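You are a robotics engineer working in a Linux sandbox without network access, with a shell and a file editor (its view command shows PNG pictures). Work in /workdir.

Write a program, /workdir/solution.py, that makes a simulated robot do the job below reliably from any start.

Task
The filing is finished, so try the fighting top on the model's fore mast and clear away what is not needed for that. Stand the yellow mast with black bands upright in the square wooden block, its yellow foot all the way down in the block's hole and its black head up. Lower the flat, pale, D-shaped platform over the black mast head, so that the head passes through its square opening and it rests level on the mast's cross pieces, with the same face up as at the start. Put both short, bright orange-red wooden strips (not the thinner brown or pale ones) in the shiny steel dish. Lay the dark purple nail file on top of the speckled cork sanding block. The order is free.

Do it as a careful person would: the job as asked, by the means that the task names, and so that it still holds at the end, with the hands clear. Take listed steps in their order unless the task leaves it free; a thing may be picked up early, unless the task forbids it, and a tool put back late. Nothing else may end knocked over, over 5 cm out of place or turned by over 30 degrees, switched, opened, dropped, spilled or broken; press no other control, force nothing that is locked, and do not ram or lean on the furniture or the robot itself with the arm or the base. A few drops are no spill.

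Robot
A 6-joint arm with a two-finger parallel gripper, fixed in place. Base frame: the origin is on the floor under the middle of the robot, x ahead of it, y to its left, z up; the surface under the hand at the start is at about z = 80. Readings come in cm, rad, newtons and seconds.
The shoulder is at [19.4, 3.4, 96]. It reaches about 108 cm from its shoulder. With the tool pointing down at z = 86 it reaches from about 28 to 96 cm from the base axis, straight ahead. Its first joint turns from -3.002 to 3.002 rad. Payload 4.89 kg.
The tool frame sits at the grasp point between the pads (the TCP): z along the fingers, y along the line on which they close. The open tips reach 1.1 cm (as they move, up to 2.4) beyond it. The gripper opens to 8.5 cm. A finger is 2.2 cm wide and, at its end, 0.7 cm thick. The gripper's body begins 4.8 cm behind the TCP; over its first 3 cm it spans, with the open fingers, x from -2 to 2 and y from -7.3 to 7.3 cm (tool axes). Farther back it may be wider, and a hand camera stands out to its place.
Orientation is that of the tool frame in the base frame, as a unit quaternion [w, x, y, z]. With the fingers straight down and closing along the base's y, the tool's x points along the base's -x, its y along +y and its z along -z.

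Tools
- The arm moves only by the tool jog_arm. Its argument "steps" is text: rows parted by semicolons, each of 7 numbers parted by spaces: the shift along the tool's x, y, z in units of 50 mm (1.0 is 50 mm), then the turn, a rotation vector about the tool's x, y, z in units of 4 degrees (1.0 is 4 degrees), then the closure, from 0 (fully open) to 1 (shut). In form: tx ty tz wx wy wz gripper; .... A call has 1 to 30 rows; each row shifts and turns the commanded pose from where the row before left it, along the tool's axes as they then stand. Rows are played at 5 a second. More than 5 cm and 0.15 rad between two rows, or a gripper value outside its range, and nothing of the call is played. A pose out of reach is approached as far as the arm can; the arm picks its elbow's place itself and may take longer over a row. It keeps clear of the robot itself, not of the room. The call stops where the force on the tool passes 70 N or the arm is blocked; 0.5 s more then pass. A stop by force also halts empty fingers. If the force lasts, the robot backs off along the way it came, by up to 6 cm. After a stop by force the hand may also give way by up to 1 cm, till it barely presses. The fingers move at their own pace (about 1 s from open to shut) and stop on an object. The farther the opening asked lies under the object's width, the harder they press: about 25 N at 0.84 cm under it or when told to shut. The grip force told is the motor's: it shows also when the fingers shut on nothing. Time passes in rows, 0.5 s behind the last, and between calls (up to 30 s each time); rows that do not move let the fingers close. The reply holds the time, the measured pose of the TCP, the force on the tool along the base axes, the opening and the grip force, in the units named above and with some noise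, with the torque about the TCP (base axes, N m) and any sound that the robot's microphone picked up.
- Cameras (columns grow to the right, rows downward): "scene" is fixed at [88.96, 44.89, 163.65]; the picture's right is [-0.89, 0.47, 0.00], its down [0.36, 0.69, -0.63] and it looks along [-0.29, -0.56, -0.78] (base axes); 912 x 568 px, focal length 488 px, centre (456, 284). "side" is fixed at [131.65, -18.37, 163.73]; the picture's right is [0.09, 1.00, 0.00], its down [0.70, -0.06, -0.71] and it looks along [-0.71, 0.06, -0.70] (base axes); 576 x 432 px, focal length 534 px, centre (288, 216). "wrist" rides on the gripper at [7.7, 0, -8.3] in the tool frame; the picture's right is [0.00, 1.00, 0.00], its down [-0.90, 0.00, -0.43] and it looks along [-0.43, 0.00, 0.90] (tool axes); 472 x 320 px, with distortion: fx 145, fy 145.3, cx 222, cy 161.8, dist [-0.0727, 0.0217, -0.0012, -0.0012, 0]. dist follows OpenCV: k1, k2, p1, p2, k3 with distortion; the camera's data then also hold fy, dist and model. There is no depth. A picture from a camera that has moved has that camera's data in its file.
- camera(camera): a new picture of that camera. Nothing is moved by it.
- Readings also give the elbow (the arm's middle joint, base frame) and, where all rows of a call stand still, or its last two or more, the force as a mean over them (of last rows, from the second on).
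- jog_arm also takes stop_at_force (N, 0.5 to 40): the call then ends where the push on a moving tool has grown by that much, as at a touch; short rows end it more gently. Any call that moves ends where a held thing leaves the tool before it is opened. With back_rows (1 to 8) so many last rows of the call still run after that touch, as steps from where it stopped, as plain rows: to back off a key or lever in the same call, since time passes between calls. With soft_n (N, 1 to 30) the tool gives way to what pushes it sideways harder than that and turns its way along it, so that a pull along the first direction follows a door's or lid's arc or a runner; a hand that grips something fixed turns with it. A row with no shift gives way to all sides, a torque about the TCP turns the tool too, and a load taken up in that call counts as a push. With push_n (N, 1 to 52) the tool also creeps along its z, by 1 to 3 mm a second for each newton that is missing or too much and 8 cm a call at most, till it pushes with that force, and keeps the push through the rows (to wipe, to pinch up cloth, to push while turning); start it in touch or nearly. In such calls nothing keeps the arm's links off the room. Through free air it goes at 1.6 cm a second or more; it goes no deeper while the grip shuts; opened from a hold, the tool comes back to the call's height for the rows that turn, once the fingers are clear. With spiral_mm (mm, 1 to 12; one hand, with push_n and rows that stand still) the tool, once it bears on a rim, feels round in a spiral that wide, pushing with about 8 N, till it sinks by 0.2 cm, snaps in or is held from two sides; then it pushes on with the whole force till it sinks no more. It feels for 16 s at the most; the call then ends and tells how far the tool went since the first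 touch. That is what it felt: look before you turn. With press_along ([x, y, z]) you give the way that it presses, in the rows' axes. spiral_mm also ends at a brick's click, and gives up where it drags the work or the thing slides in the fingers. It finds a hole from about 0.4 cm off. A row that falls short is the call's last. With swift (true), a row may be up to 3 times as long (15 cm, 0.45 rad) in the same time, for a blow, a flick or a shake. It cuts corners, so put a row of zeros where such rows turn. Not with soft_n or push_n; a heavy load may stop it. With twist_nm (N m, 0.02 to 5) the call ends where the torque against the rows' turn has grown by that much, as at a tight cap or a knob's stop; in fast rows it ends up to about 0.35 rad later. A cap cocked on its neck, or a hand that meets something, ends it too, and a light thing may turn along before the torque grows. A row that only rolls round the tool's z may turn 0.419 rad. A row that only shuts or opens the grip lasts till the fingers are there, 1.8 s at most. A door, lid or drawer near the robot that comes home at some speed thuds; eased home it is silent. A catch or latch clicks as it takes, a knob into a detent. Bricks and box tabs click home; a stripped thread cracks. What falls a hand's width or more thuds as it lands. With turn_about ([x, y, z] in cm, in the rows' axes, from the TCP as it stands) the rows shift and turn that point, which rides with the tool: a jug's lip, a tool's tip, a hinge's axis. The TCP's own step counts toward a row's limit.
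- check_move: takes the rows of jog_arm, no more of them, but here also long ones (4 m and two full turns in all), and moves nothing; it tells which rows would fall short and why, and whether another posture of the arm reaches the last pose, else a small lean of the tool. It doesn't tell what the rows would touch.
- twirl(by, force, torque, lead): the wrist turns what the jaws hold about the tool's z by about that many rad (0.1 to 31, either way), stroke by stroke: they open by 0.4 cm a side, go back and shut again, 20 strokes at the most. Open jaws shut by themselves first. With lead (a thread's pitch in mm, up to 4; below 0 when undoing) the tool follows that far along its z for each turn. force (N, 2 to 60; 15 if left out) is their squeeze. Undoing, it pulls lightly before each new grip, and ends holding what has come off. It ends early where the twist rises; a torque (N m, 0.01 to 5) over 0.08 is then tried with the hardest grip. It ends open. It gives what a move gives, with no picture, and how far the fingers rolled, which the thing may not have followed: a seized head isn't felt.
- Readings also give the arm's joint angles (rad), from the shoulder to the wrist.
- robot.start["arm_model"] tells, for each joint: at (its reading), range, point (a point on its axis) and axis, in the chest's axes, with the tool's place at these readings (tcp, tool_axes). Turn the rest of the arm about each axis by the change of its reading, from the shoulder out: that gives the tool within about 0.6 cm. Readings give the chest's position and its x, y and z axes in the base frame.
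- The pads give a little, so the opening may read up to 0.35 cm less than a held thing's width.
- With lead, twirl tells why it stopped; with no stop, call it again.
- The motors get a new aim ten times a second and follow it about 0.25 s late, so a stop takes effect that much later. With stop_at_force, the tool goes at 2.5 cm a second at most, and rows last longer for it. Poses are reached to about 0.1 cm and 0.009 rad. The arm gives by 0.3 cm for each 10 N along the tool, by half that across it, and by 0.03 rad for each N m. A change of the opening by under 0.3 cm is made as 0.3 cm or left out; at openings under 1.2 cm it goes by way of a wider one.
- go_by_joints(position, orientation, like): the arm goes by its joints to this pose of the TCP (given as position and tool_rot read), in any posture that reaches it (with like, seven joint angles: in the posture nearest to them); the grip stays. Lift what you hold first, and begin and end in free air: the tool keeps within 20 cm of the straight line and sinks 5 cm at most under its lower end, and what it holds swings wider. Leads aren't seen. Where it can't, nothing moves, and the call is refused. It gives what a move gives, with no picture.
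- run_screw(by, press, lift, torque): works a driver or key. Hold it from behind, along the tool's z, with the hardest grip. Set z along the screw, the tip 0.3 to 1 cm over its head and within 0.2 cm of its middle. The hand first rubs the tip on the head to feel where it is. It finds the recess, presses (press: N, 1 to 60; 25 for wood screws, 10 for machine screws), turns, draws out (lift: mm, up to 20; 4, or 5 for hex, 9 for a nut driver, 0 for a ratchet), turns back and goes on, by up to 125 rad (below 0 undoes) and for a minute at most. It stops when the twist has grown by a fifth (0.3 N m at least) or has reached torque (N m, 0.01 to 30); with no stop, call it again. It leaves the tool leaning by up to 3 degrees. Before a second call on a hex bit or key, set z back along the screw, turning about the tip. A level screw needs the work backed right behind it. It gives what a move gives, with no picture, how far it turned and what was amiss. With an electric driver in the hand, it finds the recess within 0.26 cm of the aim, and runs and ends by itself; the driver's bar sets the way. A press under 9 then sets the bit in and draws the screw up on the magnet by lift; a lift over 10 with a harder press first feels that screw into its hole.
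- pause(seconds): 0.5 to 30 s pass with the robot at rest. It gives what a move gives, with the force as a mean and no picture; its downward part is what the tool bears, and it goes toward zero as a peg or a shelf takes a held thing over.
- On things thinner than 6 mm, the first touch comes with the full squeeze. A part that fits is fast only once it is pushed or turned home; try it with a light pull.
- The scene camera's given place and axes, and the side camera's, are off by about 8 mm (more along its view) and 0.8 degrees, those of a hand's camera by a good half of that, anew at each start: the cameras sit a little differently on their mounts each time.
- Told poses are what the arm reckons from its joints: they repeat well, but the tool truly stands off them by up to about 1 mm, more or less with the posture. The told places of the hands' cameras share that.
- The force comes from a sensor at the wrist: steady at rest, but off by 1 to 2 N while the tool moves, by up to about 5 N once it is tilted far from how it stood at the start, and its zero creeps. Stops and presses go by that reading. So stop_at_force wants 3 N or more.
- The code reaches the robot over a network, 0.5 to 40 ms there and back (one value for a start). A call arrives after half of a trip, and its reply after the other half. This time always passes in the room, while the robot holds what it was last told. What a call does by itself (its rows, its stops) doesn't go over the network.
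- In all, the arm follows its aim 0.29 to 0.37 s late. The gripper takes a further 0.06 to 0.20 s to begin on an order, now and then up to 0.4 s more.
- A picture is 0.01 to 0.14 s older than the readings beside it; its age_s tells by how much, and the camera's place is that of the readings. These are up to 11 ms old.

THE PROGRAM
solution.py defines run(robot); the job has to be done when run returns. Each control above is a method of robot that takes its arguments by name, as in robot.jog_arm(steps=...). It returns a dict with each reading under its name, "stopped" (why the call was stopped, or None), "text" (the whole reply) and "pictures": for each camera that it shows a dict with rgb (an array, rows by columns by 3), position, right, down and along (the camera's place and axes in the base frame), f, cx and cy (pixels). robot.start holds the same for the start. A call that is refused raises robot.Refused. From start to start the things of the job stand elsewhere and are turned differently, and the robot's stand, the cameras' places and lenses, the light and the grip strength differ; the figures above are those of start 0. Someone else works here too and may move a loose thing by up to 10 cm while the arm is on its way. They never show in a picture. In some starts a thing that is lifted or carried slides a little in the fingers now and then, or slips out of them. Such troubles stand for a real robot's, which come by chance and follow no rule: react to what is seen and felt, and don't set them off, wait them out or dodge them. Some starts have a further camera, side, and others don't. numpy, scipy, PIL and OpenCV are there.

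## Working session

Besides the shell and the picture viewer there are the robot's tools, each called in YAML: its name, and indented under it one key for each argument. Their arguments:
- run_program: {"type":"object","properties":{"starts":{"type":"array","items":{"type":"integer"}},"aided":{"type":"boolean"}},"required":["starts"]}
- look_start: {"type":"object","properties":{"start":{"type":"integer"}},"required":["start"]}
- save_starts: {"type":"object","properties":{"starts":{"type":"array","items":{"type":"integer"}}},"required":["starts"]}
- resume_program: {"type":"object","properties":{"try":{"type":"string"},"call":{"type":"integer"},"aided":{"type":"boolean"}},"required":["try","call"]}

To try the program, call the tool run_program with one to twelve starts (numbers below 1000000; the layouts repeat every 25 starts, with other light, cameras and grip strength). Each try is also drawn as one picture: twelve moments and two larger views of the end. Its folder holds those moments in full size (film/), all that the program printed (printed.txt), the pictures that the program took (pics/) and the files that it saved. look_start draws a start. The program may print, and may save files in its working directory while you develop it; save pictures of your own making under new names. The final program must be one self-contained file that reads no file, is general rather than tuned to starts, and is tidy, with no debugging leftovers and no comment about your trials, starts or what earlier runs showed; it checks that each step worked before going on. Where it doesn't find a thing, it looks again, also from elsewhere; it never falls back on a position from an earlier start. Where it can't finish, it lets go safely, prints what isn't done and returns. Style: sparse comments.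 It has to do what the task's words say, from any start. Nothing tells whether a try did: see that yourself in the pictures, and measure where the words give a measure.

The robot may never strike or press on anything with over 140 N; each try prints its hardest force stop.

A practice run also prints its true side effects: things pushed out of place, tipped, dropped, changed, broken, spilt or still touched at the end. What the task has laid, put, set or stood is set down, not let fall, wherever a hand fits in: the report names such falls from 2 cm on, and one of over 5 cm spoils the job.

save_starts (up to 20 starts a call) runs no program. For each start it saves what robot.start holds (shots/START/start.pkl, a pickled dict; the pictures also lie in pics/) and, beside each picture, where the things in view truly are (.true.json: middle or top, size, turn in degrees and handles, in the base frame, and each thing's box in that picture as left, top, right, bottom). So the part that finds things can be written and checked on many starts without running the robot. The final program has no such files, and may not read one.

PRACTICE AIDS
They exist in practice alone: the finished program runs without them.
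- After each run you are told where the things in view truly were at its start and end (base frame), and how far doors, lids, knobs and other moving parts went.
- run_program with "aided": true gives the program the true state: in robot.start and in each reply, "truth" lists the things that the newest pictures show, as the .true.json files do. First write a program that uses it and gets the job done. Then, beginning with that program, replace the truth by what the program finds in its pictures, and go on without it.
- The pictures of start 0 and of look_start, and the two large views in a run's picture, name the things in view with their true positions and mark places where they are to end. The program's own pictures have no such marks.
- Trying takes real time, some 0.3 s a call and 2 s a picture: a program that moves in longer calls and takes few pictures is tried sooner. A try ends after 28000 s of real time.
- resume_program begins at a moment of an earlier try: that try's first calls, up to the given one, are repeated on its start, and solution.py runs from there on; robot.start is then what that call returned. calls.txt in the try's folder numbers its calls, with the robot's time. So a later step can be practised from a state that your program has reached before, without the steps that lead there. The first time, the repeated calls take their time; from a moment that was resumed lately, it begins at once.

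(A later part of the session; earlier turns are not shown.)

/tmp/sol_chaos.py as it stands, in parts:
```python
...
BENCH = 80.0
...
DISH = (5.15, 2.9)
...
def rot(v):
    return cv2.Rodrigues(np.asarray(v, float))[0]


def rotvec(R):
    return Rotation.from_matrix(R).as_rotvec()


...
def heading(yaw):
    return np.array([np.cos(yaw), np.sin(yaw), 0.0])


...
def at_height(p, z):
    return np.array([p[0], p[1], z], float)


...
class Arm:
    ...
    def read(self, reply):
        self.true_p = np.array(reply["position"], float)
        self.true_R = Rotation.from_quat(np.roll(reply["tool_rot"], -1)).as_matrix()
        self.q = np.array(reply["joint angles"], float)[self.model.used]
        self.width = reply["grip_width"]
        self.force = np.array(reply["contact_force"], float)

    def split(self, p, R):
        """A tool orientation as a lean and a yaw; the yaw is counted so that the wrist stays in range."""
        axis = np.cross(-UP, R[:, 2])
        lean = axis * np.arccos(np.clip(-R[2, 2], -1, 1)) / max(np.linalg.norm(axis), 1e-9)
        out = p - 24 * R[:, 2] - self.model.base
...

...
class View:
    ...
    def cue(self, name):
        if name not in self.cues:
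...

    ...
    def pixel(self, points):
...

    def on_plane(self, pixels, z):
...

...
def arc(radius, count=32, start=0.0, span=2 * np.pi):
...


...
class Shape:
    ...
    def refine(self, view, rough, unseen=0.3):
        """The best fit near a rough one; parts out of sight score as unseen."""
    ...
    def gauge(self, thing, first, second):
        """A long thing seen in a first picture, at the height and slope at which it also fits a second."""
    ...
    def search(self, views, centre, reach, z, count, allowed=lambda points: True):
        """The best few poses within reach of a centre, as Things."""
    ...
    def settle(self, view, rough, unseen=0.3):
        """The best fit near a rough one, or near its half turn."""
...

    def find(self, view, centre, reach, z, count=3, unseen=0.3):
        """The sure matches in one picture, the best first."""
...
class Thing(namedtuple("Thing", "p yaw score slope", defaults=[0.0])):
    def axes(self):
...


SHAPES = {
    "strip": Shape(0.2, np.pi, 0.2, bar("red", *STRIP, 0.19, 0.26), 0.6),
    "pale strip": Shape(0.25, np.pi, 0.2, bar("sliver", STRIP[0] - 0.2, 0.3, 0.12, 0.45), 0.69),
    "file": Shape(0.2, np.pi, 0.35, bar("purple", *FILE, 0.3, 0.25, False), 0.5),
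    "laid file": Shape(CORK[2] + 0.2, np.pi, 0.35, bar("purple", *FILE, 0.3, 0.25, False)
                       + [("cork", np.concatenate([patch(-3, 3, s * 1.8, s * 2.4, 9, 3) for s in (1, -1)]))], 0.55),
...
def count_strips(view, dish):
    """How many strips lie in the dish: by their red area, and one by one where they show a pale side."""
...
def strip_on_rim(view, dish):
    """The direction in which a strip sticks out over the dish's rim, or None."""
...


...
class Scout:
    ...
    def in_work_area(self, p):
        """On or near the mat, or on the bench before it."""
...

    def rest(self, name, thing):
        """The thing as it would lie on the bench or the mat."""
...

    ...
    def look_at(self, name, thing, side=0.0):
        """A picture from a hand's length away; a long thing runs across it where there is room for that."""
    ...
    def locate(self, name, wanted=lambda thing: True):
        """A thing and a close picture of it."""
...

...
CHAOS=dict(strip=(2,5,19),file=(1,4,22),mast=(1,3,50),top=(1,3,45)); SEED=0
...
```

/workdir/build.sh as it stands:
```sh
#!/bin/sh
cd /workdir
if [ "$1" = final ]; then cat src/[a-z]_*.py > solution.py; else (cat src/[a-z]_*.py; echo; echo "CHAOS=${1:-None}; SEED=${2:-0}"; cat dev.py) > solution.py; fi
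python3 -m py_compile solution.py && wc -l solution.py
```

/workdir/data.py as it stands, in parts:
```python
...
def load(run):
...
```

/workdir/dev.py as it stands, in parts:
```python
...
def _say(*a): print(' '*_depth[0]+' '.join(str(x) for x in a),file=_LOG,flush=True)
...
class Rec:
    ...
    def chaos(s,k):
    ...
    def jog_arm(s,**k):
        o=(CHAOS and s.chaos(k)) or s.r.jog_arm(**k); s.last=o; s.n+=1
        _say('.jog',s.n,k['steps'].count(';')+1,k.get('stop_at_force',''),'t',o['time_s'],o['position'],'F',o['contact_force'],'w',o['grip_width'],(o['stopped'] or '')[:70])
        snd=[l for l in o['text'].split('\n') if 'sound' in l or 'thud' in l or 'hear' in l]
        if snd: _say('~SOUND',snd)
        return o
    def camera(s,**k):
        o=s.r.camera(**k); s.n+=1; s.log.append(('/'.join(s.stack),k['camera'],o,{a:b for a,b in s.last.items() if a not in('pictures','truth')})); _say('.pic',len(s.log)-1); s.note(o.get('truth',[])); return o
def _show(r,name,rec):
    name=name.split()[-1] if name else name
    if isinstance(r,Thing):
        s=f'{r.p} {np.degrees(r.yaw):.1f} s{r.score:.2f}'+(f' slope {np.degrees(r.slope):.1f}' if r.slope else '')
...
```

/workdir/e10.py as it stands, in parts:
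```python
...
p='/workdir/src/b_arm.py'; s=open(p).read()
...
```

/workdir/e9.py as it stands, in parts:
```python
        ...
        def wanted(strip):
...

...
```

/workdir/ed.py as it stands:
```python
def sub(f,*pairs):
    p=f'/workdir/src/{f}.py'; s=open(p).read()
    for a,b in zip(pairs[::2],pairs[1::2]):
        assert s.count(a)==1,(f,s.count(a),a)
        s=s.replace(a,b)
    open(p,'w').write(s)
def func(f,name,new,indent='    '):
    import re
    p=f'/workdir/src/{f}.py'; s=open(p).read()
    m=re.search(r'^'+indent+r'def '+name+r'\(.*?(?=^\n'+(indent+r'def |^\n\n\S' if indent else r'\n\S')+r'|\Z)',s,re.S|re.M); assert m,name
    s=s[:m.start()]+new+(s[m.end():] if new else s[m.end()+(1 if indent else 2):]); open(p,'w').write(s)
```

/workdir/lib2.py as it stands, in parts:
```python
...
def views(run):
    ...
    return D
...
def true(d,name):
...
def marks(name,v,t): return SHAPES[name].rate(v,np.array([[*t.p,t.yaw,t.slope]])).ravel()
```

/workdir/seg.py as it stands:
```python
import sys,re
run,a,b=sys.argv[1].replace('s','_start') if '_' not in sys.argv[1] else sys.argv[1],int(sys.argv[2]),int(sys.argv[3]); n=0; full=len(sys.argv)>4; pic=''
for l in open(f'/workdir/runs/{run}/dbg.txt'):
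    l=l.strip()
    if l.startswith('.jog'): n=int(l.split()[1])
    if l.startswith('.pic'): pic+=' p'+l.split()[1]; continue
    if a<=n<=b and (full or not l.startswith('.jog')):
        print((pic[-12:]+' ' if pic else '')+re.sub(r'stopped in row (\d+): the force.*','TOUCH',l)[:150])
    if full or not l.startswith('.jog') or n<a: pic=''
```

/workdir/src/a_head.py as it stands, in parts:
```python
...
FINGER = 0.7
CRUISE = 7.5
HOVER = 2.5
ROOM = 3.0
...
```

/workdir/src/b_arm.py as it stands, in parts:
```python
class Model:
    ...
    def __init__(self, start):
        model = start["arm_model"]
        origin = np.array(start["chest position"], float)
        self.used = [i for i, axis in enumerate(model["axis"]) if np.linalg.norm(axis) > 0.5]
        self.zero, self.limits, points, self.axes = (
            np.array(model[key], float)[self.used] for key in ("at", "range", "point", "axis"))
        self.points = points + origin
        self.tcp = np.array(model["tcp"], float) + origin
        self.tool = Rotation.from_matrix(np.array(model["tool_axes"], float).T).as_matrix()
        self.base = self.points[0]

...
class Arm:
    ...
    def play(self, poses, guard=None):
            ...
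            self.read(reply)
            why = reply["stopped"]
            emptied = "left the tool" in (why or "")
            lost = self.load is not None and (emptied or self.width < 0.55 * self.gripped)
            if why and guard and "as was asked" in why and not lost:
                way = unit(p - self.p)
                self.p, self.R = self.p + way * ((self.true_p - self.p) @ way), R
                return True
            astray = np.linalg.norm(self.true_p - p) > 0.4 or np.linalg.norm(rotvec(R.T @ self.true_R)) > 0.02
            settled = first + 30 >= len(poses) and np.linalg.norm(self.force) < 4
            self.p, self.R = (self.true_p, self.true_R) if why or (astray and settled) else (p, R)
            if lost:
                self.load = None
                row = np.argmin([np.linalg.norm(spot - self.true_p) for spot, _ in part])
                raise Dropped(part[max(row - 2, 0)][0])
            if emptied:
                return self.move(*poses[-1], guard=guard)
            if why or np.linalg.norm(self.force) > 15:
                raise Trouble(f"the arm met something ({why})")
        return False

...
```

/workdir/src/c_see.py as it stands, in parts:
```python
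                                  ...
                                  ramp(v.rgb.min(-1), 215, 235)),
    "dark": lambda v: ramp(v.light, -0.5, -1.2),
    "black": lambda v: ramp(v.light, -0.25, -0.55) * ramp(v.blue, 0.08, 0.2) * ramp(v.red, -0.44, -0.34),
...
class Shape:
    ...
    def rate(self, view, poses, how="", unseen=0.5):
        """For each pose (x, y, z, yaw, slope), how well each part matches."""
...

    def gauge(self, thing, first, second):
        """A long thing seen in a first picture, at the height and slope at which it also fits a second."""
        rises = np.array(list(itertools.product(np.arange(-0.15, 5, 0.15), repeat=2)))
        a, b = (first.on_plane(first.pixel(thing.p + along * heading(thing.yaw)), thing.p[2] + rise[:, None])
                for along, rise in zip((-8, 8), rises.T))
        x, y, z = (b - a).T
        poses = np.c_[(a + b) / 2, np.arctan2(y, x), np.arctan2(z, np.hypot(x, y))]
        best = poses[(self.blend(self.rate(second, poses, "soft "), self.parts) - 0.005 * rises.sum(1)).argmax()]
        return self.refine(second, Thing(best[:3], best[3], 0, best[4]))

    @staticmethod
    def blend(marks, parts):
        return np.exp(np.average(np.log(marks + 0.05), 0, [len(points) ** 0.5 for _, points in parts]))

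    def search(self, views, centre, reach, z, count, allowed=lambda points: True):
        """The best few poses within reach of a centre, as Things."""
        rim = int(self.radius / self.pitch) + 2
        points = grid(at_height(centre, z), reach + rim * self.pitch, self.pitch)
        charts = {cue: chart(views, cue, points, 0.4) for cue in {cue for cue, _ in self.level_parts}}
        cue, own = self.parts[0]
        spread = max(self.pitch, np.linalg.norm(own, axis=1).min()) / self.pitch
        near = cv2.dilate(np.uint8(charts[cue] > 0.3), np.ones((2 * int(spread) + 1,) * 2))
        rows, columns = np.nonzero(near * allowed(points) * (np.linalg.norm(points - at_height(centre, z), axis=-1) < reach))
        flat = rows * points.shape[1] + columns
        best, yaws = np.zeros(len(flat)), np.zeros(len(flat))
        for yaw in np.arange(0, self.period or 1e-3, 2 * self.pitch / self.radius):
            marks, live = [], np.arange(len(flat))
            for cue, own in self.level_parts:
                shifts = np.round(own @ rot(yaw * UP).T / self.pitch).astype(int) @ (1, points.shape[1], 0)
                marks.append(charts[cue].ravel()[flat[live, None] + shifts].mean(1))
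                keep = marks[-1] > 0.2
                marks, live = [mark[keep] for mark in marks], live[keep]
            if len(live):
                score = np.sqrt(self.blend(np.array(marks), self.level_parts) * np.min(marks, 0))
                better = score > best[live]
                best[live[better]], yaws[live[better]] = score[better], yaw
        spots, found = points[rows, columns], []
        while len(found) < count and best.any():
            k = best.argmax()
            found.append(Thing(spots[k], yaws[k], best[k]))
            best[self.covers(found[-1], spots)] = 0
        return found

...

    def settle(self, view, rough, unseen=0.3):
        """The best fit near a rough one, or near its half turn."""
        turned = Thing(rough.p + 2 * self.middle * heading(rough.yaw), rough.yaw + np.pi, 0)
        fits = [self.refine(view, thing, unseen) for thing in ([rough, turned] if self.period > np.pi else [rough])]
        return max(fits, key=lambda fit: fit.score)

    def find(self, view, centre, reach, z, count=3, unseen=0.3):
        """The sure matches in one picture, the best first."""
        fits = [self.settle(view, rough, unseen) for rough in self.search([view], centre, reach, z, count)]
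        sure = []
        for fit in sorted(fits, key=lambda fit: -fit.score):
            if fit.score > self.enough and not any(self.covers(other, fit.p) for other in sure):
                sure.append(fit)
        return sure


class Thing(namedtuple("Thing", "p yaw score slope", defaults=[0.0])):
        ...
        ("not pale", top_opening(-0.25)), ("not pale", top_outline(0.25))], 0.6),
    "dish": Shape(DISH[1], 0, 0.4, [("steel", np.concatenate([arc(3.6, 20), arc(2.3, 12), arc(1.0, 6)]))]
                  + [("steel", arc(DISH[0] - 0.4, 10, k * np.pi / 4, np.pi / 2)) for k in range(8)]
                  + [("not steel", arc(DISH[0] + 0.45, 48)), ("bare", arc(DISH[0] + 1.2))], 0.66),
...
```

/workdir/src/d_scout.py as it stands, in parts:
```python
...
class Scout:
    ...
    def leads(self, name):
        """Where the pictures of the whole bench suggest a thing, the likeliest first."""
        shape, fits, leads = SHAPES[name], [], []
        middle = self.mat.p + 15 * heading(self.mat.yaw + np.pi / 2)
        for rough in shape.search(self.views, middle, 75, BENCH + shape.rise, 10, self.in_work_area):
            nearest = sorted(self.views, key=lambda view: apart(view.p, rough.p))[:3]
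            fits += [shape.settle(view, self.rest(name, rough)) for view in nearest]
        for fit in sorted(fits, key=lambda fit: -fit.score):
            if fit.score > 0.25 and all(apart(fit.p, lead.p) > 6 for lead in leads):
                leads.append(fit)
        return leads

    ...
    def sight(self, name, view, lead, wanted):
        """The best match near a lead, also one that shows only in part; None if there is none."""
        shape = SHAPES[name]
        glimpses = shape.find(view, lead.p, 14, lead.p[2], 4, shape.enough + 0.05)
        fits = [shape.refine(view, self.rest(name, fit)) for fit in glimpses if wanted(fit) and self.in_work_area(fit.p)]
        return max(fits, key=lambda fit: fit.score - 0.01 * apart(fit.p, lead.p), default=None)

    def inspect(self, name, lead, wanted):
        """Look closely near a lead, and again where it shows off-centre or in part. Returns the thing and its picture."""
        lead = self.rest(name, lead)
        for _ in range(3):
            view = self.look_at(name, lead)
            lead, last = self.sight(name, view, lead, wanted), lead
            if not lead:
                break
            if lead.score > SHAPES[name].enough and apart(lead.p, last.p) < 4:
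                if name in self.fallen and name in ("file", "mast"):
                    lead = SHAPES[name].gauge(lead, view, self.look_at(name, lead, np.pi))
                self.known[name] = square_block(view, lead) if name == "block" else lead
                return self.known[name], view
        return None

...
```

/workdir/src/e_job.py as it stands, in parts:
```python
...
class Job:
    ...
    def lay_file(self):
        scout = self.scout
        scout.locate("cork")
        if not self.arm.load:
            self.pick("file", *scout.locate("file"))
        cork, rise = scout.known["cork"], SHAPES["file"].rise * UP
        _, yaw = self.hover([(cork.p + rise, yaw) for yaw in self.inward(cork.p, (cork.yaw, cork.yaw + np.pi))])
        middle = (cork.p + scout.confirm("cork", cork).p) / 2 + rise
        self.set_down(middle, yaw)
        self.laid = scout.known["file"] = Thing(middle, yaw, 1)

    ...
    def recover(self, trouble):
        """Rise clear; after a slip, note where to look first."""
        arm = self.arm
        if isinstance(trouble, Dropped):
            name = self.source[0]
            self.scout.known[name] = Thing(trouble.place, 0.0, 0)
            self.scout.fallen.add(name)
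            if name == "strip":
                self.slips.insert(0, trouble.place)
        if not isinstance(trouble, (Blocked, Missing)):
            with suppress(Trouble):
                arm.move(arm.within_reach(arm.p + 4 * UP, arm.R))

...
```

View /workdir/start0/pics/000_scene.png

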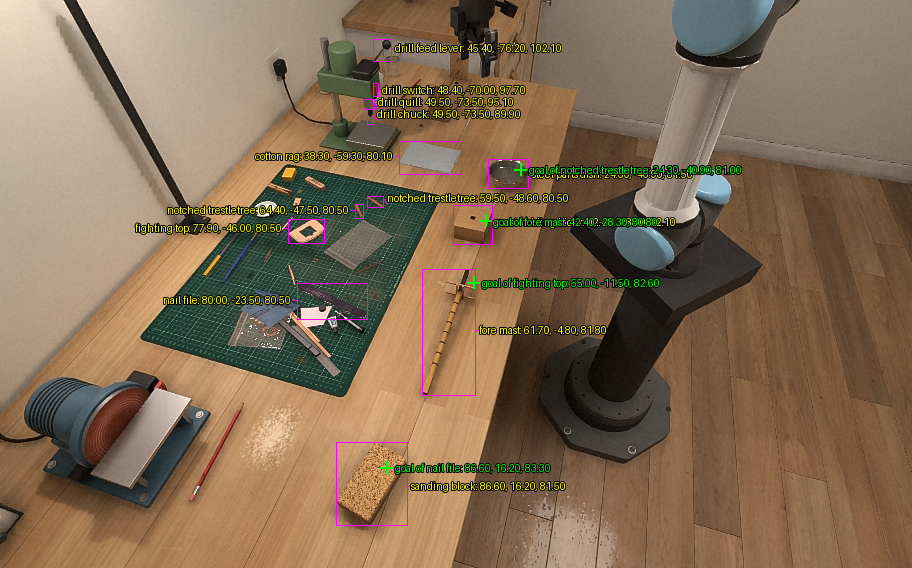

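```bash
cd /workdir && python3 seg.py 017s2 148 153; python3 seg.py 017s8 51 56; python3 seg.py 017s13 230 247
```

```text
!! lay_file Dropped it slipped out of the fingers
= file_laid  False
> lay_file  #150 t276
 p34 ~MOVED file [83.2  5.5 83.2] -18.0 0
= inspect cork None
> sweep  #152 t280
= sweep  ()
= leads cork [83.  6.] 0.81 | [ 28. -73.] 0.30 | [128. -38.] 0.30 | [115.  11.] 0.30 | [  7. -29.] 0.30
 p35 = inspect cork None
!! clear_strip Dropped it slipped out of the fingers
 p14 ~MOVED strip [ 22.1 -55.3  83.1] 103.0 0
= inspect dish None
> sweep  #55 t104
= sweep  ()
= leads dish [ 18. -56.] 0.96 | [101. -61.] 0.36 | [129. -37.] 0.30 | [ 21. -22.] 0.30 | [36. -7.] 0.30
 p15 = inspect dish None
!! inspect Blocked no room for the arm
> sweep  #57 t106
!! sight_foot Dropped it slipped out of the fingers
= mast_stands  False
> stand_mast  #232 t441
 p56 ~MOVED mast [ 48.3 -18.5  83.5] 45.0 96
= inspect block ([ 35.37 -28.39  84.2 ] 134.9 s0.91 ERR [-0.12  0.01] -0.1, )
 p57 = inspect top ([ 69.23 -27.18  80.5 ] 229.0 s0.95 ERR [-0.02  0.15] 0.0, )
> take_mast  #236 t449
 p58 p59 = inspect mast None
> sweep  #240 t456
= sweep  ()
= leads mast [60.  1.] 0.87 | [54. -4.] 0.30 | [71. 12.] 0.30 | [ 48. -10.] 0.30 | [62. 30.] 0.30
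 p60 p61 p62 = inspect mast None
 p63 = inspect mast None
> sweep  #248 t467
```

```bash
cd /workdir && python3 -W ignore pv.py 017s2:34:file:110 017s8:14:dish:70 017s13:58:mast:160 017s13:59:mast:160 >/dev/null
```

```text
(no output)
```

View /workdir/v/a.png

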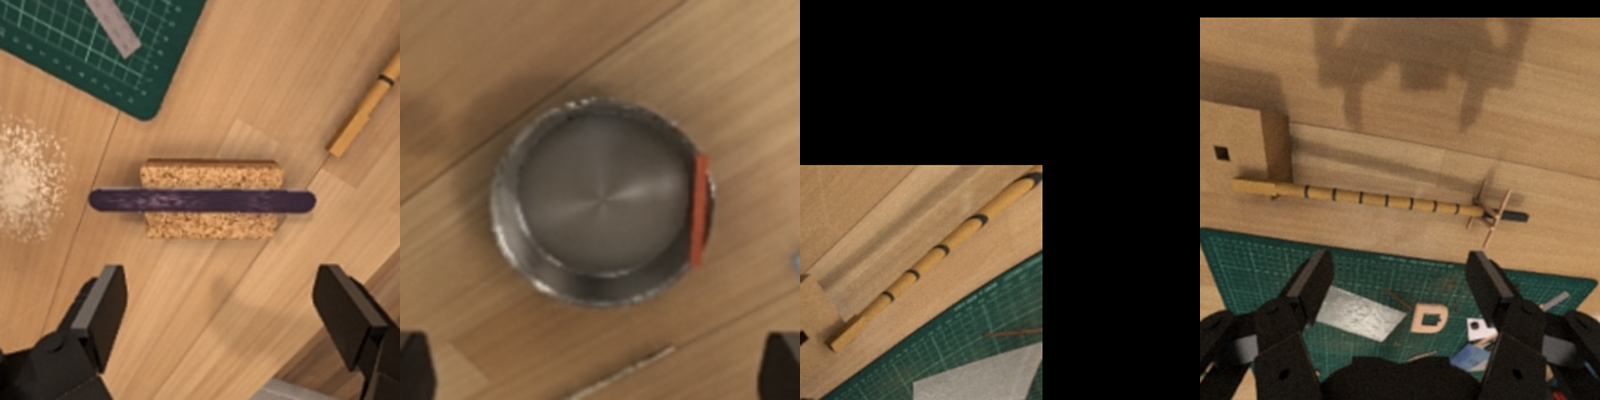

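```bash
cd /workdir && cat > t47.py <<'E'
from lib2 import *
D=views('017_start13')
sh=SHAPES['mast']
for i in (58,59,60,61,62,63):
    d=D[i]; v=d['v']; t=d['T']['mast'][0]
    c=at_height(t[0],80+sh.rise)
    R=sh.search([v],c,14,c[2],4)
    F=[sh.settle(v,r,0.67) for r in R]
    print(i,d['p'],[(f.p[:2].round(0),round(np.degrees(f.yaw)),round(float(f.score),2)) for f in F])
    if F: print(marks('mast',v,max(F,key=lambda f:f.score)))
D=views('017_start2'); sh=SHAPES['file']
for i in (34,35,36):
    d=D[i]; v=d['v']; t=d['T']['file'][0]
    c=at_height(t[0],80+sh.rise)
    R=sh.search([v],c,14,c[2],4)
    F=[sh.settle(v,r,0.67) for r in R]
    print(i,d['p'],[(f.p[:2].round(0),round(np.degrees(f.yaw)),round(float(f.score),2)) for f in F])
    if F: print(marks('file',v,max(F,key=lambda f:f.score)))
D=views('017_start8'); d=D[14]; print(marks('dish',d['v'],SHAPES['dish'].refine(d['v'],true(d,'dish'))))
E
python3 -W ignore t47.py
```

```text
58 [ 28.93 -30.89  92.18] [(array([ 45., -25.]), 234, 0.67), (array([ 43., -27.]), 233, 0.67), (array([ 52., -15.]), 251, 0.67), (array([ 54., -16.]), 212, 0.67)]
[0.92 0.72 0.98 0.5 ]
59 [ 49.13 -19.3   92.18] [(array([ 44., -24.]), 228, 0.39), (array([ 41., -28.]), 228, 0.06), (array([ 52., -16.]), 46, 0.03), (array([ 44., -25.]), 231, 0.4)]
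[0.59 0.59 0.4  0.81]
60 [55.52 -4.01 92.19] [(array([ 44., -25.]), 231, 0.52), (array([ 46., -23.]), 51, 0.55), (array([ 49., -20.]), 45, 0.64), (array([ 49., -21.]), 404, 0.59)]
[0.85 0.63 0.98 0.5 ]
61 [80.65  1.54 92.13] [(array([ 47., -20.]), 46, 0.67), (array([ 39., -30.]), 63, 0.67), (array([ 44., -23.]), 225, 0.64), (array([ 44., -23.]), 224, 0.67)]
[0.74 0.93 0.98 0.5 ]
62 [ 61.61 -15.94  92.17] [(array([ 49., -18.]), 45, 0.67), (array([ 40., -29.]), 63, 0.6), (array([ 51., -16.]), 405, 0.67), (array([ 39., -25.]), 22, 0.57)]
[0.9  0.96 0.98 0.5 ]
63 [59.29  0.57 92.18] [(array([ 48., -21.]), 48, 0.66), (array([ 51., -18.]), 407, 0.67), (array([ 38., -24.]), 316, 0.52), (array([ 46., -25.]), 234, 0.57)]
[0.9  0.71 0.5  0.5 ]
34 [82.59  5.79 94.07] [(array([85.,  6.]), 162, 0.9), (array([95., 11.]), 67, 0.17), (array([96., 11.]), 54, 0.1)]
[0.98 0.95 0.98 0.98 0.98 0.89]
35 [82.84  6.35 94.06] [(array([85.,  6.]), 162, 0.9), (array([95., 11.]), 68, 0.08), (array([95., 11.]), 67, 0.08), (array([96., 10.]), 55, 0.05)]
[0.98 0.95 0.98 0.98 0.98 0.89]
36 [ 28.49 -72.85 100.8 ] [(array([80., -8.]), 0, 0.67), (array([77., -7.]), 0, 0.67), (array([86., -7.]), 0, 0.67), (array([74., -5.]), 0, 0.67)]
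[0.5 0.5 0.5 0.5 0.5 0.5]
[0.98 0.98 0.67 0.48 0.79 0.98 0.98 0.98 0.98 0.91 0.98]
```

```bash
cd /workdir && cat > e11.py <<'E'
from ed import *
func('src/c_see.py','refine','''    def refine(self, view, rough, unseen=0.3, loose=False):
        """The best fit near a rough one; parts out of sight score as unseen. A loose thing may be propped up."""
        pose, turn = np.array([*rough.p, rough.yaw, rough.slope]), bool(self.period) / self.radius
        ray = (view.p - rough.p) / (view.p - rough.p)[2]
        ways = [(1, 0, 0, 0, 0), (0, 1, 0, 0, 0), (0, 0, 0, turn, 0)] + loose * [(*2 * ray, 0, 0), (0, 0, 0, 0, 2 * turn)]
        moves = np.array(list(itertools.product((0, -1, 1), repeat=len(ways)))) @ ways
        for step in np.repeat((0.3, 0.15, 0.07, 0.03), 4):
            poses = pose + step * moves
            pose = poses[self.blend(self.rate(view, poses, "soft "), self.parts).argmax()]
        return Thing(pose[:3], pose[3], self.rate(view, pose[None], "", unseen).min(), pose[4])
''')
E
python3 e11.py; cat > t48.py <<'E'
from lib2 import *
import time
D=views('017_start13')
sh=SHAPES['mast']
for i in (58,59,60,61,62,63,64,65,66):
    d=D[i]; v=d['v']; t=d['T']['mast'][0]
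    c=at_height(t[0],80+sh.rise)
    R=sh.search([v],c,14,c[2],4); t0=time.time()
    F=[sh.refine(v,r,0.3,True) for r in R]+[sh.refine(v,Thing(r.p+2*sh.middle*heading(r.yaw),r.yaw+np.pi,0),0.3,True) for r in R]
    F.sort(key=lambda f:-f.score)
    print(i,d['p'],round(time.time()-t0,1),[(f.p.round(1),round(np.degrees(f.yaw)),round(np.degrees(f.slope)),round(float(f.score),2)) for f in F[:3]])
E
python3 -W ignore t48.py
```

```text
Traceback (most recent call last):
  File "/workdir/e11.py", line 2, in <module>
    func('src/c_see.py','refine','''    def refine(self, view, rough, unseen=0.3, loose=False):
    ~~~~^^^^^^^^^^^^^^^^^^^^^^^^^^^^^^^^^^^^^^^^^^^^^^^^^^^^^^^^^^^^^^^^^^^^^^^^^^^^^^^^^^^^^^^
  File "/workdir/ed.py", line 9, in func
    p=f'/workdir/src/{f}.py'; s=open(p).read()
                                ~~~~^^^
FileNotFoundError: [Errno 2] No such file or directory: '/workdir/src/src/c_see.py.py'
Traceback (most recent call last):
  File "/workdir/t48.py", line 9, in <module>
    F=[sh.refine(v,r,0.3,True) for r in R]+[sh.refine(v,Thing(r.p+2*sh.middle*heading(r.yaw),r.yaw+np.pi,0),0.3,True) for r in R]
       ~~~~~~~~~^^^^^^^^^^^^^^
TypeError: Shape.refine() takes from 3 to 4 positional arguments but 5 were given
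```

```bash
cd /workdir && cat ed.py && sed -i "s#'src/c_see.py'#'c_see'#" e11.py && python3 e11.py && python3 -W ignore t48.py
```

```text
def sub(f,*pairs):
    p=f'/workdir/src/{f}.py'; s=open(p).read()
    for a,b in zip(pairs[::2],pairs[1::2]):
        assert s.count(a)==1,(f,s.count(a),a)
        s=s.replace(a,b)
    open(p,'w').write(s)
def func(f,name,new,indent='    '):
    import re
    p=f'/workdir/src/{f}.py'; s=open(p).read()
    m=re.search(r'^'+indent+r'def '+name+r'\(.*?(?=^\n'+(indent+r'def |^\n\n\S' if indent else r'\n\S')+r'|\Z)',s,re.S|re.M); assert m,name
    s=s[:m.start()]+new+(s[m.end():] if new else s[m.end()+(1 if indent else 2):]); open(p,'w').write(s)
58 [ 28.93 -30.89  92.18] 0.2 [(array([ 42.9, -24.9,  83.5]), 229, 7, 0.3), (array([ 40.1, -27.1,  84.7]), 229, 7, 0.3), (array([ 52.1, -14.7,  81.3]), 251, -1, 0.3)]
59 [ 49.13 -19.3   92.18] 0.2 [(array([ 41.9, -25.5,  83.8]), 229, 1, 0.84), (array([ 43. , -24.5,  84.1]), 228, 7, 0.77), (array([ 47.3, -22.6,  78.4]), 227, 7, 0.52)]
60 [55.52 -4.01 92.19] 0.2 [(array([ 44.4, -25.8,  81.7]), 236, -3, 0.54), (array([ 43.8, -27.4,  79.1]), 227, 4, 0.52), (array([ 50.8, -15.9,  83.3]), 47, 0, 0.3)]
61 [80.65  1.54 92.13] 0.2 [(array([ 43.9, -23. ,  81. ]), 225, -1, 0.48), (array([ 46.2, -20.8,  83.6]), 224, 0, 0.3), (array([ 43.6, -22.9,  81.4]), 224, -1, 0.3)]
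62 [ 61.61 -15.94  92.17] 0.3 [(array([ 42.6, -24.2,  79.3]), 225, 3, 0.5), (array([ 42.8, -24.1,  81.8]), 225, -1, 0.3), (array([ 49.2, -17.8,  83.1]), 45, 0, 0.3)]
63 [59.29  0.57 92.18] 0.2 [(array([ 45.8, -24.5,  81.5]), 235, -1, 0.6), (array([ 44. , -24.4,  82.1]), 227, 6, 0.57), (array([ 44.7, -21. ,  84.8]), 234, -3, 0.47)]
64 [ 80.72   6.81 102.29] 0.2 [(array([ 45.9, -21. ,  85.6]), 225, -2, 0.3), (array([ 50.7, -16.1,  85. ]), 45, 5, 0.3), (array([ 47.8, -20. ,  85.6]), 55, -9, 0.3)]
65 [ 55.31 -18.81 102.29] 0.3 [(array([ 42.9, -24. ,  84.3]), 225, 12, 0.86), (array([ 42.7, -24.2,  84.3]), 225, 9, 0.84), (array([ 42.1, -24.7,  84.2]), 225, 3, 0.83)]
66 [ 28.57 -42.96 102.29] 0.3 [(array([ 44. , -23.1,  82. ]), 225, 10, 0.36), (array([ 47.3, -19.9,  83.2]), 229, 5, 0.3), (array([ 38. , -28.7,  85.6]), 225, 4, 0.25)]
```

```bash
cd /workdir && cat > e12.py <<'E'
from ed import *
func('c_see','gauge','''    def gauge(self, thing, first, second):
        """A long thing seen in a first picture, at the height and slope at which it also fits a second."""
        rises = np.array(list(itertools.product(np.arange(-0.15, 7, 0.15), repeat=2)))
        a, b = (first.on_plane(first.pixel(thing.p + along * thing.axes()[:, 0]), BENCH + self.rise + rise[:, None])
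                for along, rise in zip((-8, 8), rises.T))
        x, y, z = (b - a).T
        poses = np.c_[(a + b) / 2, np.arctan2(y, x), np.arctan2(z, np.hypot(x, y))]
        best = poses[(self.blend(self.rate(second, poses, "soft "), self.parts) - 0.005 * rises.sum(1)).argmax()]
        return self.refine(second, Thing(best[:3], best[3], 0, best[4]))
''')
sub('c_see','def settle(self, view, rough, unseen=0.3):','def settle(self, view, rough, **how):',
 'self.refine(view, thing, unseen) for thing','self.refine(view, thing, **how) for thing',
 'count=3, unseen=0.3):','count=3, **how):','self.settle(view, rough, unseen) for','self.settle(view, rough, **how) for',
 '''    "dark": lambda''','''    "dish": lambda v: np.maximum(v.cue("steel"), v.cue("red")),
    "dark": lambda''',
 '''[("steel", np.concatenate([arc(3.6, 20), arc(2.3, 12), arc(1.0, 6)]))]
                  + [("steel", arc(DISH[0] - 0.4''','''[("steel", np.concatenate([arc(3.6, 20), arc(2.3, 12), arc(1.0, 6)]))]
                  + [("dish", arc(DISH[0] - 0.4''')
sub('d_scout','''            fits += [shape.settle(view, self.rest(name, rough)) for view in nearest]''',
 '''            fits += [shape.settle(view, self.rest(name, rough), loose=name in self.fallen) for view in nearest]''',
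 '''        shape = SHAPES[name]
        glimpses = shape.find(view, lead.p, 14, lead.p[2], 4, shape.enough + 0.05)
        fits = [shape.refine(view, self.rest(name, fit)) for fit in glimpses if wanted(fit) and self.in_work_area(fit.p)]
''','''        shape, loose = SHAPES[name], name in self.fallen
        glimpses = shape.find(view, lead.p, 14, lead.p[2], 4, unseen=shape.enough + 0.05, loose=loose)
        fits = [shape.refine(view, fit if loose else self.rest(name, fit), loose=loose)
                for fit in glimpses if wanted(fit) and self.in_work_area(fit.p)]
''',
 '''                if name in self.fallen and name in ("file", "mast"):
                    lead = SHAPES[name].gauge(lead, view, self.look_at(name, lead, np.pi))
''','''                if name in self.fallen:
                    lead = SHAPES[name].gauge(lead, view, self.look_at(name, lead, np.pi))
                    if lead.score < 0.3:
                        break
''')
sub('e_job','''            self.scout.fallen.add(name)
            if name == "strip":
                self.slips.insert(0, trouble.place)
''','''            if name == "strip":
                self.slips.insert(0, trouble.place)
            elif name != "top":
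                self.scout.fallen.add(name)
''','''        scout.locate("cork")
        if not self.arm.load:
''','''        # A fallen file may lie on the sanding block and hide it.
        if self.arm.load or "file" not in scout.fallen:
            scout.locate("cork")
        if not self.arm.load:
''')
sub('b_arm','''        self.points = points + origin
''','''        self.limits[0, 0] = max(self.limits[0, 0], POST)
        self.points = points + origin
''','''            astray = np.linalg.norm(self.true_p - p) > 0.4 or np.linalg.norm(rotvec(R.T @ self.true_R)) > 0.02
            settled = first + 30 >= len(poses) and np.linalg.norm(self.force) < 4
            self.p, self.R = (self.true_p, self.true_R) if why or (astray and settled) else (p, R)
''','''            astray = max(np.linalg.norm(self.true_p - p), 20 * np.linalg.norm(rotvec(R.T @ self.true_R)))
            settled = first + 30 >= len(poses) and np.linalg.norm(self.force) < 4
            if not why and (astray > 2.5 or "out of reach" in reply["text"]):
                why = "it fell short"
            self.p, self.R = (self.true_p, self.true_R) if why or (astray > 0.4 and settled) else (p, R)
''','the arm met something ({why})','the arm was stopped ({why})')
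sub('a_head','''CRUISE = 7.5
''','''POST = -1.87  # the first joint's angle at which the arm comes to the post on its stand
CRUISE = 7.5
''')
E
python3 e12.py && grep -n "fallen" src/*.py && python3 -W ignore - <<'E'
import glob,re,numpy as np
from lib2 import *
D=views('017_start8'); d=D[14]; f=SHAPES['dish'].refine(d['v'],true(d,'dish')); print(marks('dish',d['v'],f),strip_on_rim(d['v'],f),count_strips(d['v'],f))
E
cat t31.py | head -30
```

```text
src/d_scout.py:62:        self.known, self.fallen = {}, set()
src/d_scout.py:155:            fits += [shape.settle(view, self.rest(name, rough), loose=name in self.fallen) for view in nearest]
src/d_scout.py:177:        shape, loose = SHAPES[name], name in self.fallen
src/d_scout.py:192:                if name in self.fallen:
src/d_scout.py:200:    def find_fallen_strip(self, place, dish):
src/e_job.py:169:        place, found = next(((place, found) for place in self.slips if (found := scout.find_fallen_strip(place, dish))), (None, None))
src/e_job.py:215:        # A fallen file may lie on the sanding block and hide it.
src/e_job.py:216:        if self.arm.load or "file" not in scout.fallen:
src/e_job.py:457:                self.scout.fallen.add(name)
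from lib2 import *
import os, multiprocessing as mp
names=sys.argv[1].split(',')
def job(run):
    cv2.setNumThreads(1)
    D=views(run); out=[]; seen=[]
    for d in D:
        if 'inspect' not in d['tag']: continue
        key=np.r_[d['p'],d['R'][:,0]*10]
        if any(np.linalg.norm(key-k)<2 for k in seen) and not d['seen'].keys()&{'zz'}: 
            if not any(n in d['tag'].split()[-1] for n in names): continue
        seen.append(key)
        v=d['v']; c=d['p']+11*d['R'][:,2]
        for name in names:
            sh=SHAPES[name]; z=(80.3 if name in('strip','file','top') else 80)+sh.rise
            if name not in d['T']: continue
            Ts=[p+(heading(a)*7.32 if name=='mast' else 0) for p,a,_ in d['T'][name]]
            for r in sh.search([v],c,14,z,3):
                f=sh.settle(v,r); dist=min(apart(f.p,p) for p in Ts)
                out.append((name,run,d['i'],f.score,dist,f.p,apart(f.p,c),d['tag'].split()[-1]==name))
    return out
runs=[r for r in sorted(os.listdir('runs')) if any(r.startswith(p) for p in sys.argv[2:]) and os.path.exists(f'runs/{r}/cal.pkl')]
with mp.Pool(2) as P: R=sum(P.map(job,runs,1),[])
for name in names:
    J=sorted([r for r in R if r[0]==name and r[4]>(5 if name in('top','strip','cork','dish') else 12)],key=lambda r:-r[3])
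    best={}
    for r in R:
        if r[0]==name and r[4]<1 and r[6]<5 and r[7]: best[r[1],r[2]]=max(best.get((r[1],r[2]),0),r[3])
    print(name,'n',len(best),'true low:',[(k[0][:3]+k[0][9:],k[1],round(float(s),2)) for k,s in sorted(best.items(),key=lambda x:x[1])[:8]])
    print('   junk:',[(r[1][:3]+r[1][9:],r[2],round(float(r[3]),2),r[5][:2].round().tolist()) for r in J[:7]])Traceback (most recent call last):
  File "<stdin>", line 3, in <module>
  File "<string>", line 561, in refine
AttributeError: 'Shape' object has no attribute 'blend'
```

```bash
cd /workdir && python3 - <<'E'
from ed import *
sub('c_see','''    def search(self, views''','''    @staticmethod
    def blend(marks, parts):
        return np.exp(np.average(np.log(marks + 0.05), 0, [len(points) ** 0.5 for _, points in parts]))

    def search(self, views''')
E
grep -n "def \|@static" src/c_see.py | sed -n 22,40p; python3 -W ignore - <<'E'
from lib2 import *
D=views('017_start8'); d=D[14]; f=SHAPES['dish'].refine(d['v'],true(d,'dish')); print(marks('dish',d['v'],f),strip_on_rim(d['v'],f),count_strips(d['v'],f))
E
python3 -W ignore t31.py dish 015 017_start8 | cut -c1-400; python3 - <<'E'
# how far the arm lags at the end of intermediate chunks can't be read from dbg; check the largest first-joint angle used
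import pickle,glob
m=0
for f in glob.glob('/workdir/runs/01[45]*/log.pkl'):
    for l in pickle.load(open(f,'rb')):
        q=l[3].get('joint angles')
        if q and q[0]<m: m=q[0]; w=(f,l[0],l[3]['position'])
print(m,w)
E
```

```text
165:def top_outline(grow):
173:def top_opening(grow):
178:def along_mast(stations, across, tilt=MAST_TILT):
187:    def __init__(self, rise, period, pitch, parts, enough, middle=0.0):
194:    def rate(self, view, poses, how="", unseen=0.5):
206:    def refine(self, view, rough, unseen=0.3, loose=False):
217:    def gauge(self, thing, first, second):
227:    @staticmethod
228:    def blend(marks, parts):
231:    def search(self, views, centre, reach, z, count, allowed=lambda points: True):
260:    def covers(self, thing, points):
263:    def settle(self, view, rough, **how):
269:    def find(self, view, centre, reach, z, count=3, **how):
280:    def axes(self):
309:def count_strips(view, dish):
320:def strip_on_rim(view, dish):
327:def find_mat(views, centre):
338:def patch_shifts(first, second, half, slack, least):
359:def calibrate(views, centre):
[0.98 0.98 0.97 0.92 0.93 0.98 0.98 0.98 0.98 0.98 0.96] [1. 0. 0.] 0
dish n 78 true low: [('01513', 233, 0.79), ('01513', 8, 0.8), ('01513', 229, 0.8), ('01513', 277, 0.81), ('01513', 72, 0.81), ('01513', 234, 0.81), ('01513', 12, 0.81), ('01534', 18, 0.82)]
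   junk: [('01513', 179, 0.56, [61.0, -34.0]), ('01512', 114, 0.54, [71.0, -35.0]), ('01534', 12, 0.53, [35.0, -48.0]), ('01534', 8, 0.53, [35.0, -48.0]), ('01513', 178, 0.52, [63.0, -34.0]), ('01534', 18, 0.52, [35.0, -48.0]), ('01534', 49, 0.51, [35.0, -48.0])]
-1.934 ('/workdir/runs/015_start13/log.pkl', 'clear_strip/inspect strip', [8.86, -30.19, 91.16])
```

```bash
cd /workdir && python3 - <<'E'
import pickle,glob
for f in sorted(glob.glob('shots/*/start.pkl'),key=lambda f:int(f.split('/')[1])):
    s=pickle.load(open(f,'rb')); print(f.split('/')[1],s['position'],s['joint angles'][:2],s['chest position'],end=' | ')
E
python3 - <<'E'
s=open('/workdir/dev.py').read()
s=s.replace("""        o=(CHAOS and s.chaos(k)) or s.r.jog_arm(**k); s.last=o; s.n+=1
""","""        o=(CHAOS and s.chaos(k)) or s.r.jog_arm(**k); s.last=o; s.n+=1
        p,R=s.job.arm.p,s.job.arm.R
        for r in k['steps'].split(';'):
            r=np.array(r.split(),float); p=p+R@r[:3]*5; R=R@rot(np.radians(r[3:6]*4))
        lag=(np.linalg.norm(p-o['position']),20*np.linalg.norm(rotvec(R.T@Rotation.from_quat(np.roll(o['tool_rot'],-1)).as_matrix())))
        if not o['stopped'] and max(lag)>0.9: _say('~LAG',np.array(lag))
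        for l in o['text'].split('\\n'):
            if 'out of reach' in l or 'leant' in l: _say('!! TEXT',l[:150])
""")
open('/workdir/dev.py','w').write(s)
E
./build.sh "dict(strip=(2,5,19),file=(1,4,22),mast=(1,3,50),top=(1,3,45))"
```

```text
0 [32.11, -47.74, 110.77] [-1.319, 0.087] [0.0, 0.02, 96.01] | 1 [55.49, -7.74, 111.91] [-0.426, -0.019] [-0.0, -0.0, 96.0] | 2 [56.78, -6.6, 102.91] [-0.394, 0.044] [0.0, -0.0, 96.01] | 3 [55.55, 15.39, 104.71] [0.04, 0.049] [0.01, -0.0, 95.99] | 4 [41.48, -19.14, 108.26] [-0.833, -0.258] [0.03, -0.01, 96.01] | 5 [48.92, 7.64, 111.42] [-0.136, -0.18] [0.01, -0.01, 96.0] | 6 [32.65, -28.38, 105.35] [-1.168, -0.286] [-0.02, -0.01, 96.01] | 7 [52.11, -20.92, 113.29] [-0.696, -0.01] [0.01, -0.02, 95.98] | 8 [53.2, 18.49, 111.6] [0.106, -0.005] [0.01, -0.02, 96.01] | 9 [43.13, -33.7, 103.13] [-1.009, 0.017] [0.01, -0.01, 95.98] | 10 [57.2, -5.08, 107.72] [-0.363, 0.024] [0.01, 0.01, 96.0] | 11 [55.5, -7.7, 113.5] [-0.424, -0.023] [0.0, -0.02, 96.0] | 12 [52.66, 19.21, 111.29] [0.122, -0.01] [-0.01, -0.01, 96.01] | 13 [55.94, 3.97, 106.17] [-0.19, -0.002] [-0.0, 0.01, 96.01] | 14 [48.91, -31.94, 107.34] [-0.894, 0.075] [0.01, -0.0, 96.02] | 1664 solution.py
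```

run_program:
  starts: [2,8,13]
  aided: true

```text
start 2: the program ran to its end; ended at 452 s after 249 calls; force stops 0; side effects: none; picture: runs/019_start2/film.png
truly, at the start (base frame, cm): fore mast middle [61.7, -4.8, 81.8], turned 45.0 degrees; mast block socket top [42.4, -28.3, 80.8], turned -135.0 degrees; fighting top middle [76.2, -27.1, 80.5], turned -131.0 degrees; mast crosstrees top [55.0, -11.5, 82.6], turned 45.0 degrees; notched trestletree middle [80.8, -37.9, 80.5], turned -6.0 degrees; parts dish top [25.8, -48.9, 81.0], turned 42.0 degrees; notched trestletree middle [84.4, -41.1, 80.5], turned 28.0 degrees; nail file middle [80.0, -23.5, 80.5], turned -57.0 degrees; sanding block middle [82.7, 6.2, 81.5], turned 162.0 degrees; pin vice middle [78.6, -16.3, 81.0], turned -67.0 degrees; mast holding block middle [42.4, -28.3, 82.1], turned -135.0 degrees; walnut batten middle [69.2, -28.5, 80.4], turned -174.0 degrees; glue tube cap middle [81.8, -15.2, 81.0], turned 174.0 degrees; glue tube middle [81.6, -17.1, 80.7], turned 174.0 degrees; black bottle cap middle [82.3, -22.2, 80.7], turned -135.0 degrees; marker cap middle [87.1, -12.6, 80.7], turned 111.0 degrees
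truly, at the end (base frame, cm): fore mast middle [42.4, -28.3, 95.5], turned -135.0 degrees; mast block socket top [42.4, -28.3, 80.8], turned -135.0 degrees; fighting top middle [42.4, -28.2, 105.2], turned -135.0 degrees; mast crosstrees top [42.4, -28.3, 105.0], turned -135.0 degrees; notched trestletree middle [24.7, -49.5, 81.1], turned -70.0 degrees; parts dish top [25.8, -48.9, 81.0], turned 42.0 degrees; notched trestletree middle [27.2, -48.6, 81.1], turned -70.0 degrees; nail file middle [82.4, 6.1, 83.2], turned -18.0 degrees; sanding block middle [82.7, 6.2, 81.5], turned 162.0 degrees; mast holding block middle [42.4, -28.3, 82.1], turned -135.0 degrees; walnut batten middle [69.2, -28.5, 80.4], turned -174.0 degrees; empty zip bag middle [69.1, -36.5, 80.4], its own corners [[72.8, -29.6, 80.4], [60.7, -35.3, 80.4], [64.6, -43.7, 80.4], [76.8, -37.9, 80.4]], 100% lying open; drill switch middle [48.4, -70.0, 97.7], turned to -12.0 degrees (shut -12.0, open 12.0); steel parts dish middle [25.8, -48.9, 81.5], turned 42.0 degrees
truly, parts that move: drill switch turns from -12 (shut) to 12 (open) degrees: -12 at the start, -12 to -12 on the way, -12 at the end; drill quill slides from 0 (shut) to 30 (open) mm: -0 at the start, -0 to -0 on the way, -0 at the end; drill feed lever turns from 0 (shut) to 60 (open) degrees: -0 at the start, -0 to -0 on the way, -0 at the end; drill chuck turns from 0 (shut) to 360 (open) degrees: 0 at the start, 0 to 0 on the way, 0 at the end; serving bobbin slides from 0 (shut) to 130 (open) mm: 0 at the start, 0 to 0 on the way, 0 at the end
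Done.

start 8: the program ran to its end; ended at 459 s after 252 calls; force stops 0; side effects: none; picture: runs/019_start8/film.png
truly, at the start (base frame, cm): fore mast middle [61.7, -4.8, 81.8], turned 45.0 degrees; mast block socket top [42.4, -28.3, 80.8], turned -135.0 degrees; fighting top middle [76.2, -27.1, 80.5], turned -131.0 degrees; mast crosstrees top [55.0, -11.5, 82.6], turned 45.0 degrees; notched trestletree middle [70.2, -54.4, 80.5], turned 175.0 degrees; parts dish top [17.7, -56.4, 81.0], turned -110.0 degrees; notched trestletree middle [82.0, -41.4, 80.5], turned -151.0 degrees; nail file middle [79.9, -23.5, 80.5], turned -57.0 degrees; sanding block middle [80.3, 19.8, 81.5], turned 173.0 degrees
truly, at the end (base frame, cm): fore mast middle [42.4, -28.3, 95.5], turned -135.0 degrees; mast block socket top [42.4, -28.3, 80.8], turned -135.0 degrees; fighting top middle [42.3, -28.3, 105.2], turned -135.0 degrees; mast crosstrees top [42.4, -28.3, 105.0], turned -135.0 degrees; notched trestletree middle [18.8, -56.2, 81.1], turned 100.0 degrees; parts dish top [17.7, -56.4, 81.0], turned -110.0 degrees; notched trestletree middle [16.5, -56.6, 81.1], turned 100.0 degrees; nail file middle [80.8, 19.6, 83.2], turned -7.0 degrees; sanding block middle [80.3, 19.8, 81.5], turned 173.0 degrees; mast holding block middle [42.4, -28.3, 82.1], turned -135.0 degrees; walnut batten middle [69.2, -28.5, 80.4], turned -174.0 degrees; empty zip bag middle [69.1, -36.5, 80.4], its own corners [[72.8, -29.6, 80.4], [60.7, -35.3, 80.4], [64.6, -43.7, 80.4], [76.8, -37.9, 80.4]], 100% lying open; drill switch middle [48.4, -70.0, 97.7], turned to -12.0 degrees (shut -12.0, open 12.0)
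truly, parts that move: drill switch turns from -12 (shut) to 12 (open) degrees: -12 at the start, -12 to -12 on the way, -12 at the end; drill quill slides from 0 (shut) to 30 (open) mm: -0 at the start, -0 to -0 on the way, -0 at the end; drill feed lever turns from 0 (shut) to 60 (open) degrees: -0 at the start, -0 to -0 on the way, -0 at the end; drill chuck turns from 0 (shut) to 360 (open) degrees: 0 at the start, 0 to 0 on the way, 0 at the end; serving bobbin slides from 0 (shut) to 130 (open) mm: 0 at the start, 0 to 0 on the way, 0 at the end; serving lay shaft turns from 0 (shut) to 360 (open) degrees: -0 at the start, -0 to -0 on the way, -0 at the end; serving crank turns from 0 (shut) to 360 (open) degrees: -0 at the start, -0 to -0 on the way, -0 at the end; vice knob turns from 0 (shut) to 2160 (open) degrees: 0 at the start, 0 to 0 on the way, 0 at the end
Done.

start 13: the program ran to its end; ended at 727 s after 420 calls; force stops 0; side effects: none; picture: runs/019_start13/film.png
truly, at the start (base frame, cm): fore mast middle [54.6, -4.8, 81.8], turned 45.0 degrees; mast block socket top [35.4, -28.3, 80.8], turned -135.0 degrees; fighting top middle [69.1, -27.1, 80.5], turned -131.0 degrees; mast crosstrees top [47.9, -11.5, 82.6], turned 45.0 degrees; notched trestletree middle [50.7, -54.4, 80.5], turned 69.0 degrees; parts dish top [23.1, -45.5, 81.0], turned 12.0 degrees; notched trestletree middle [66.7, -46.3, 80.5], turned 29.0 degrees; nail file middle [72.9, -23.5, 80.5], turned -57.0 degrees; sanding block middle [71.5, 11.7, 81.5], turned -114.0 degrees; pin vice middle [71.6, -16.3, 81.0], turned -67.0 degrees; glue tube cap middle [74.7, -15.2, 81.0], turned 174.0 degrees; glue tube middle [74.6, -17.1, 80.7],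 turned 174.0 degrees; marker cap middle [80.0, -12.6, 80.7], turned 111.0 degrees; steel rule middle [80.0, -13.5, 80.3], turned 106.0 degrees; black bottle cap middle [75.3, -22.2, 80.7], turned -135.0 degrees; paper scrap middle [77.3, -21.0, 80.4], its own corners [[76.4, -18.4, 80.3], [73.3, -22.0, 80.3], [79.3, -24.5, 80.4], [80.2, -20.9, 80.6]], 100% lying open
truly, at the end (base frame, cm): fore mast middle [35.3, -28.3, 95.5], turned -135.0 degrees; mast block socket top [35.4, -28.3, 80.8], turned -135.0 degrees; fighting top middle [35.1, -28.2, 105.2], turned -134.0 degrees; mast crosstrees top [35.3, -28.3, 105.0], turned -135.0 degrees; notched trestletree middle [23.8, -45.2, 81.1], turned 111.0 degrees; parts dish top [23.1, -45.5, 81.0], turned 12.0 degrees; notched trestletree middle [21.9, -45.8, 81.1], turned -70.0 degrees; nail file middle [71.4, 11.8, 83.2], turned 65.0 degrees; sanding block middle [71.5, 11.7, 81.5], turned -114.0 degrees; mast holding block middle [35.4, -28.3, 82.1], turned -135.0 degrees; steel parts dish middle [23.1, -45.5, 81.5], turned 12.0 degrees; drill switch middle [41.3, -70.0, 97.7], turned to -12.0 degrees (shut -12.0, open 12.0); walnut batten middle [62.1, -28.5, 80.4], turned -174.0 degrees; empty zip bag middle [62.0, -36.5, 80.4], its own corners [[65.8, -29.6, 80.4], [53.6, -35.3, 80.4], [57.5, -43.7, 80.4], [69.7, -37.9, 80.4]], 100% lying open
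truly, parts that move: drill switch turns from -12 (shut) to 12 (open) degrees: -12 at the start, -12 to -12 on the way, -12 at the end; drill quill slides from 0 (shut) to 30 (open) mm: -0 at the start, -0 to -0 on the way, -0 at the end; drill chuck turns from 0 (shut) to 360 (open) degrees: 0 at the start, 0 to 0 on the way, 0 at the end; serving bobbin slides from 0 (shut) to 130 (open) mm: 0 at the start, 0 to 0 on the way, 0 at the end
Done.
```

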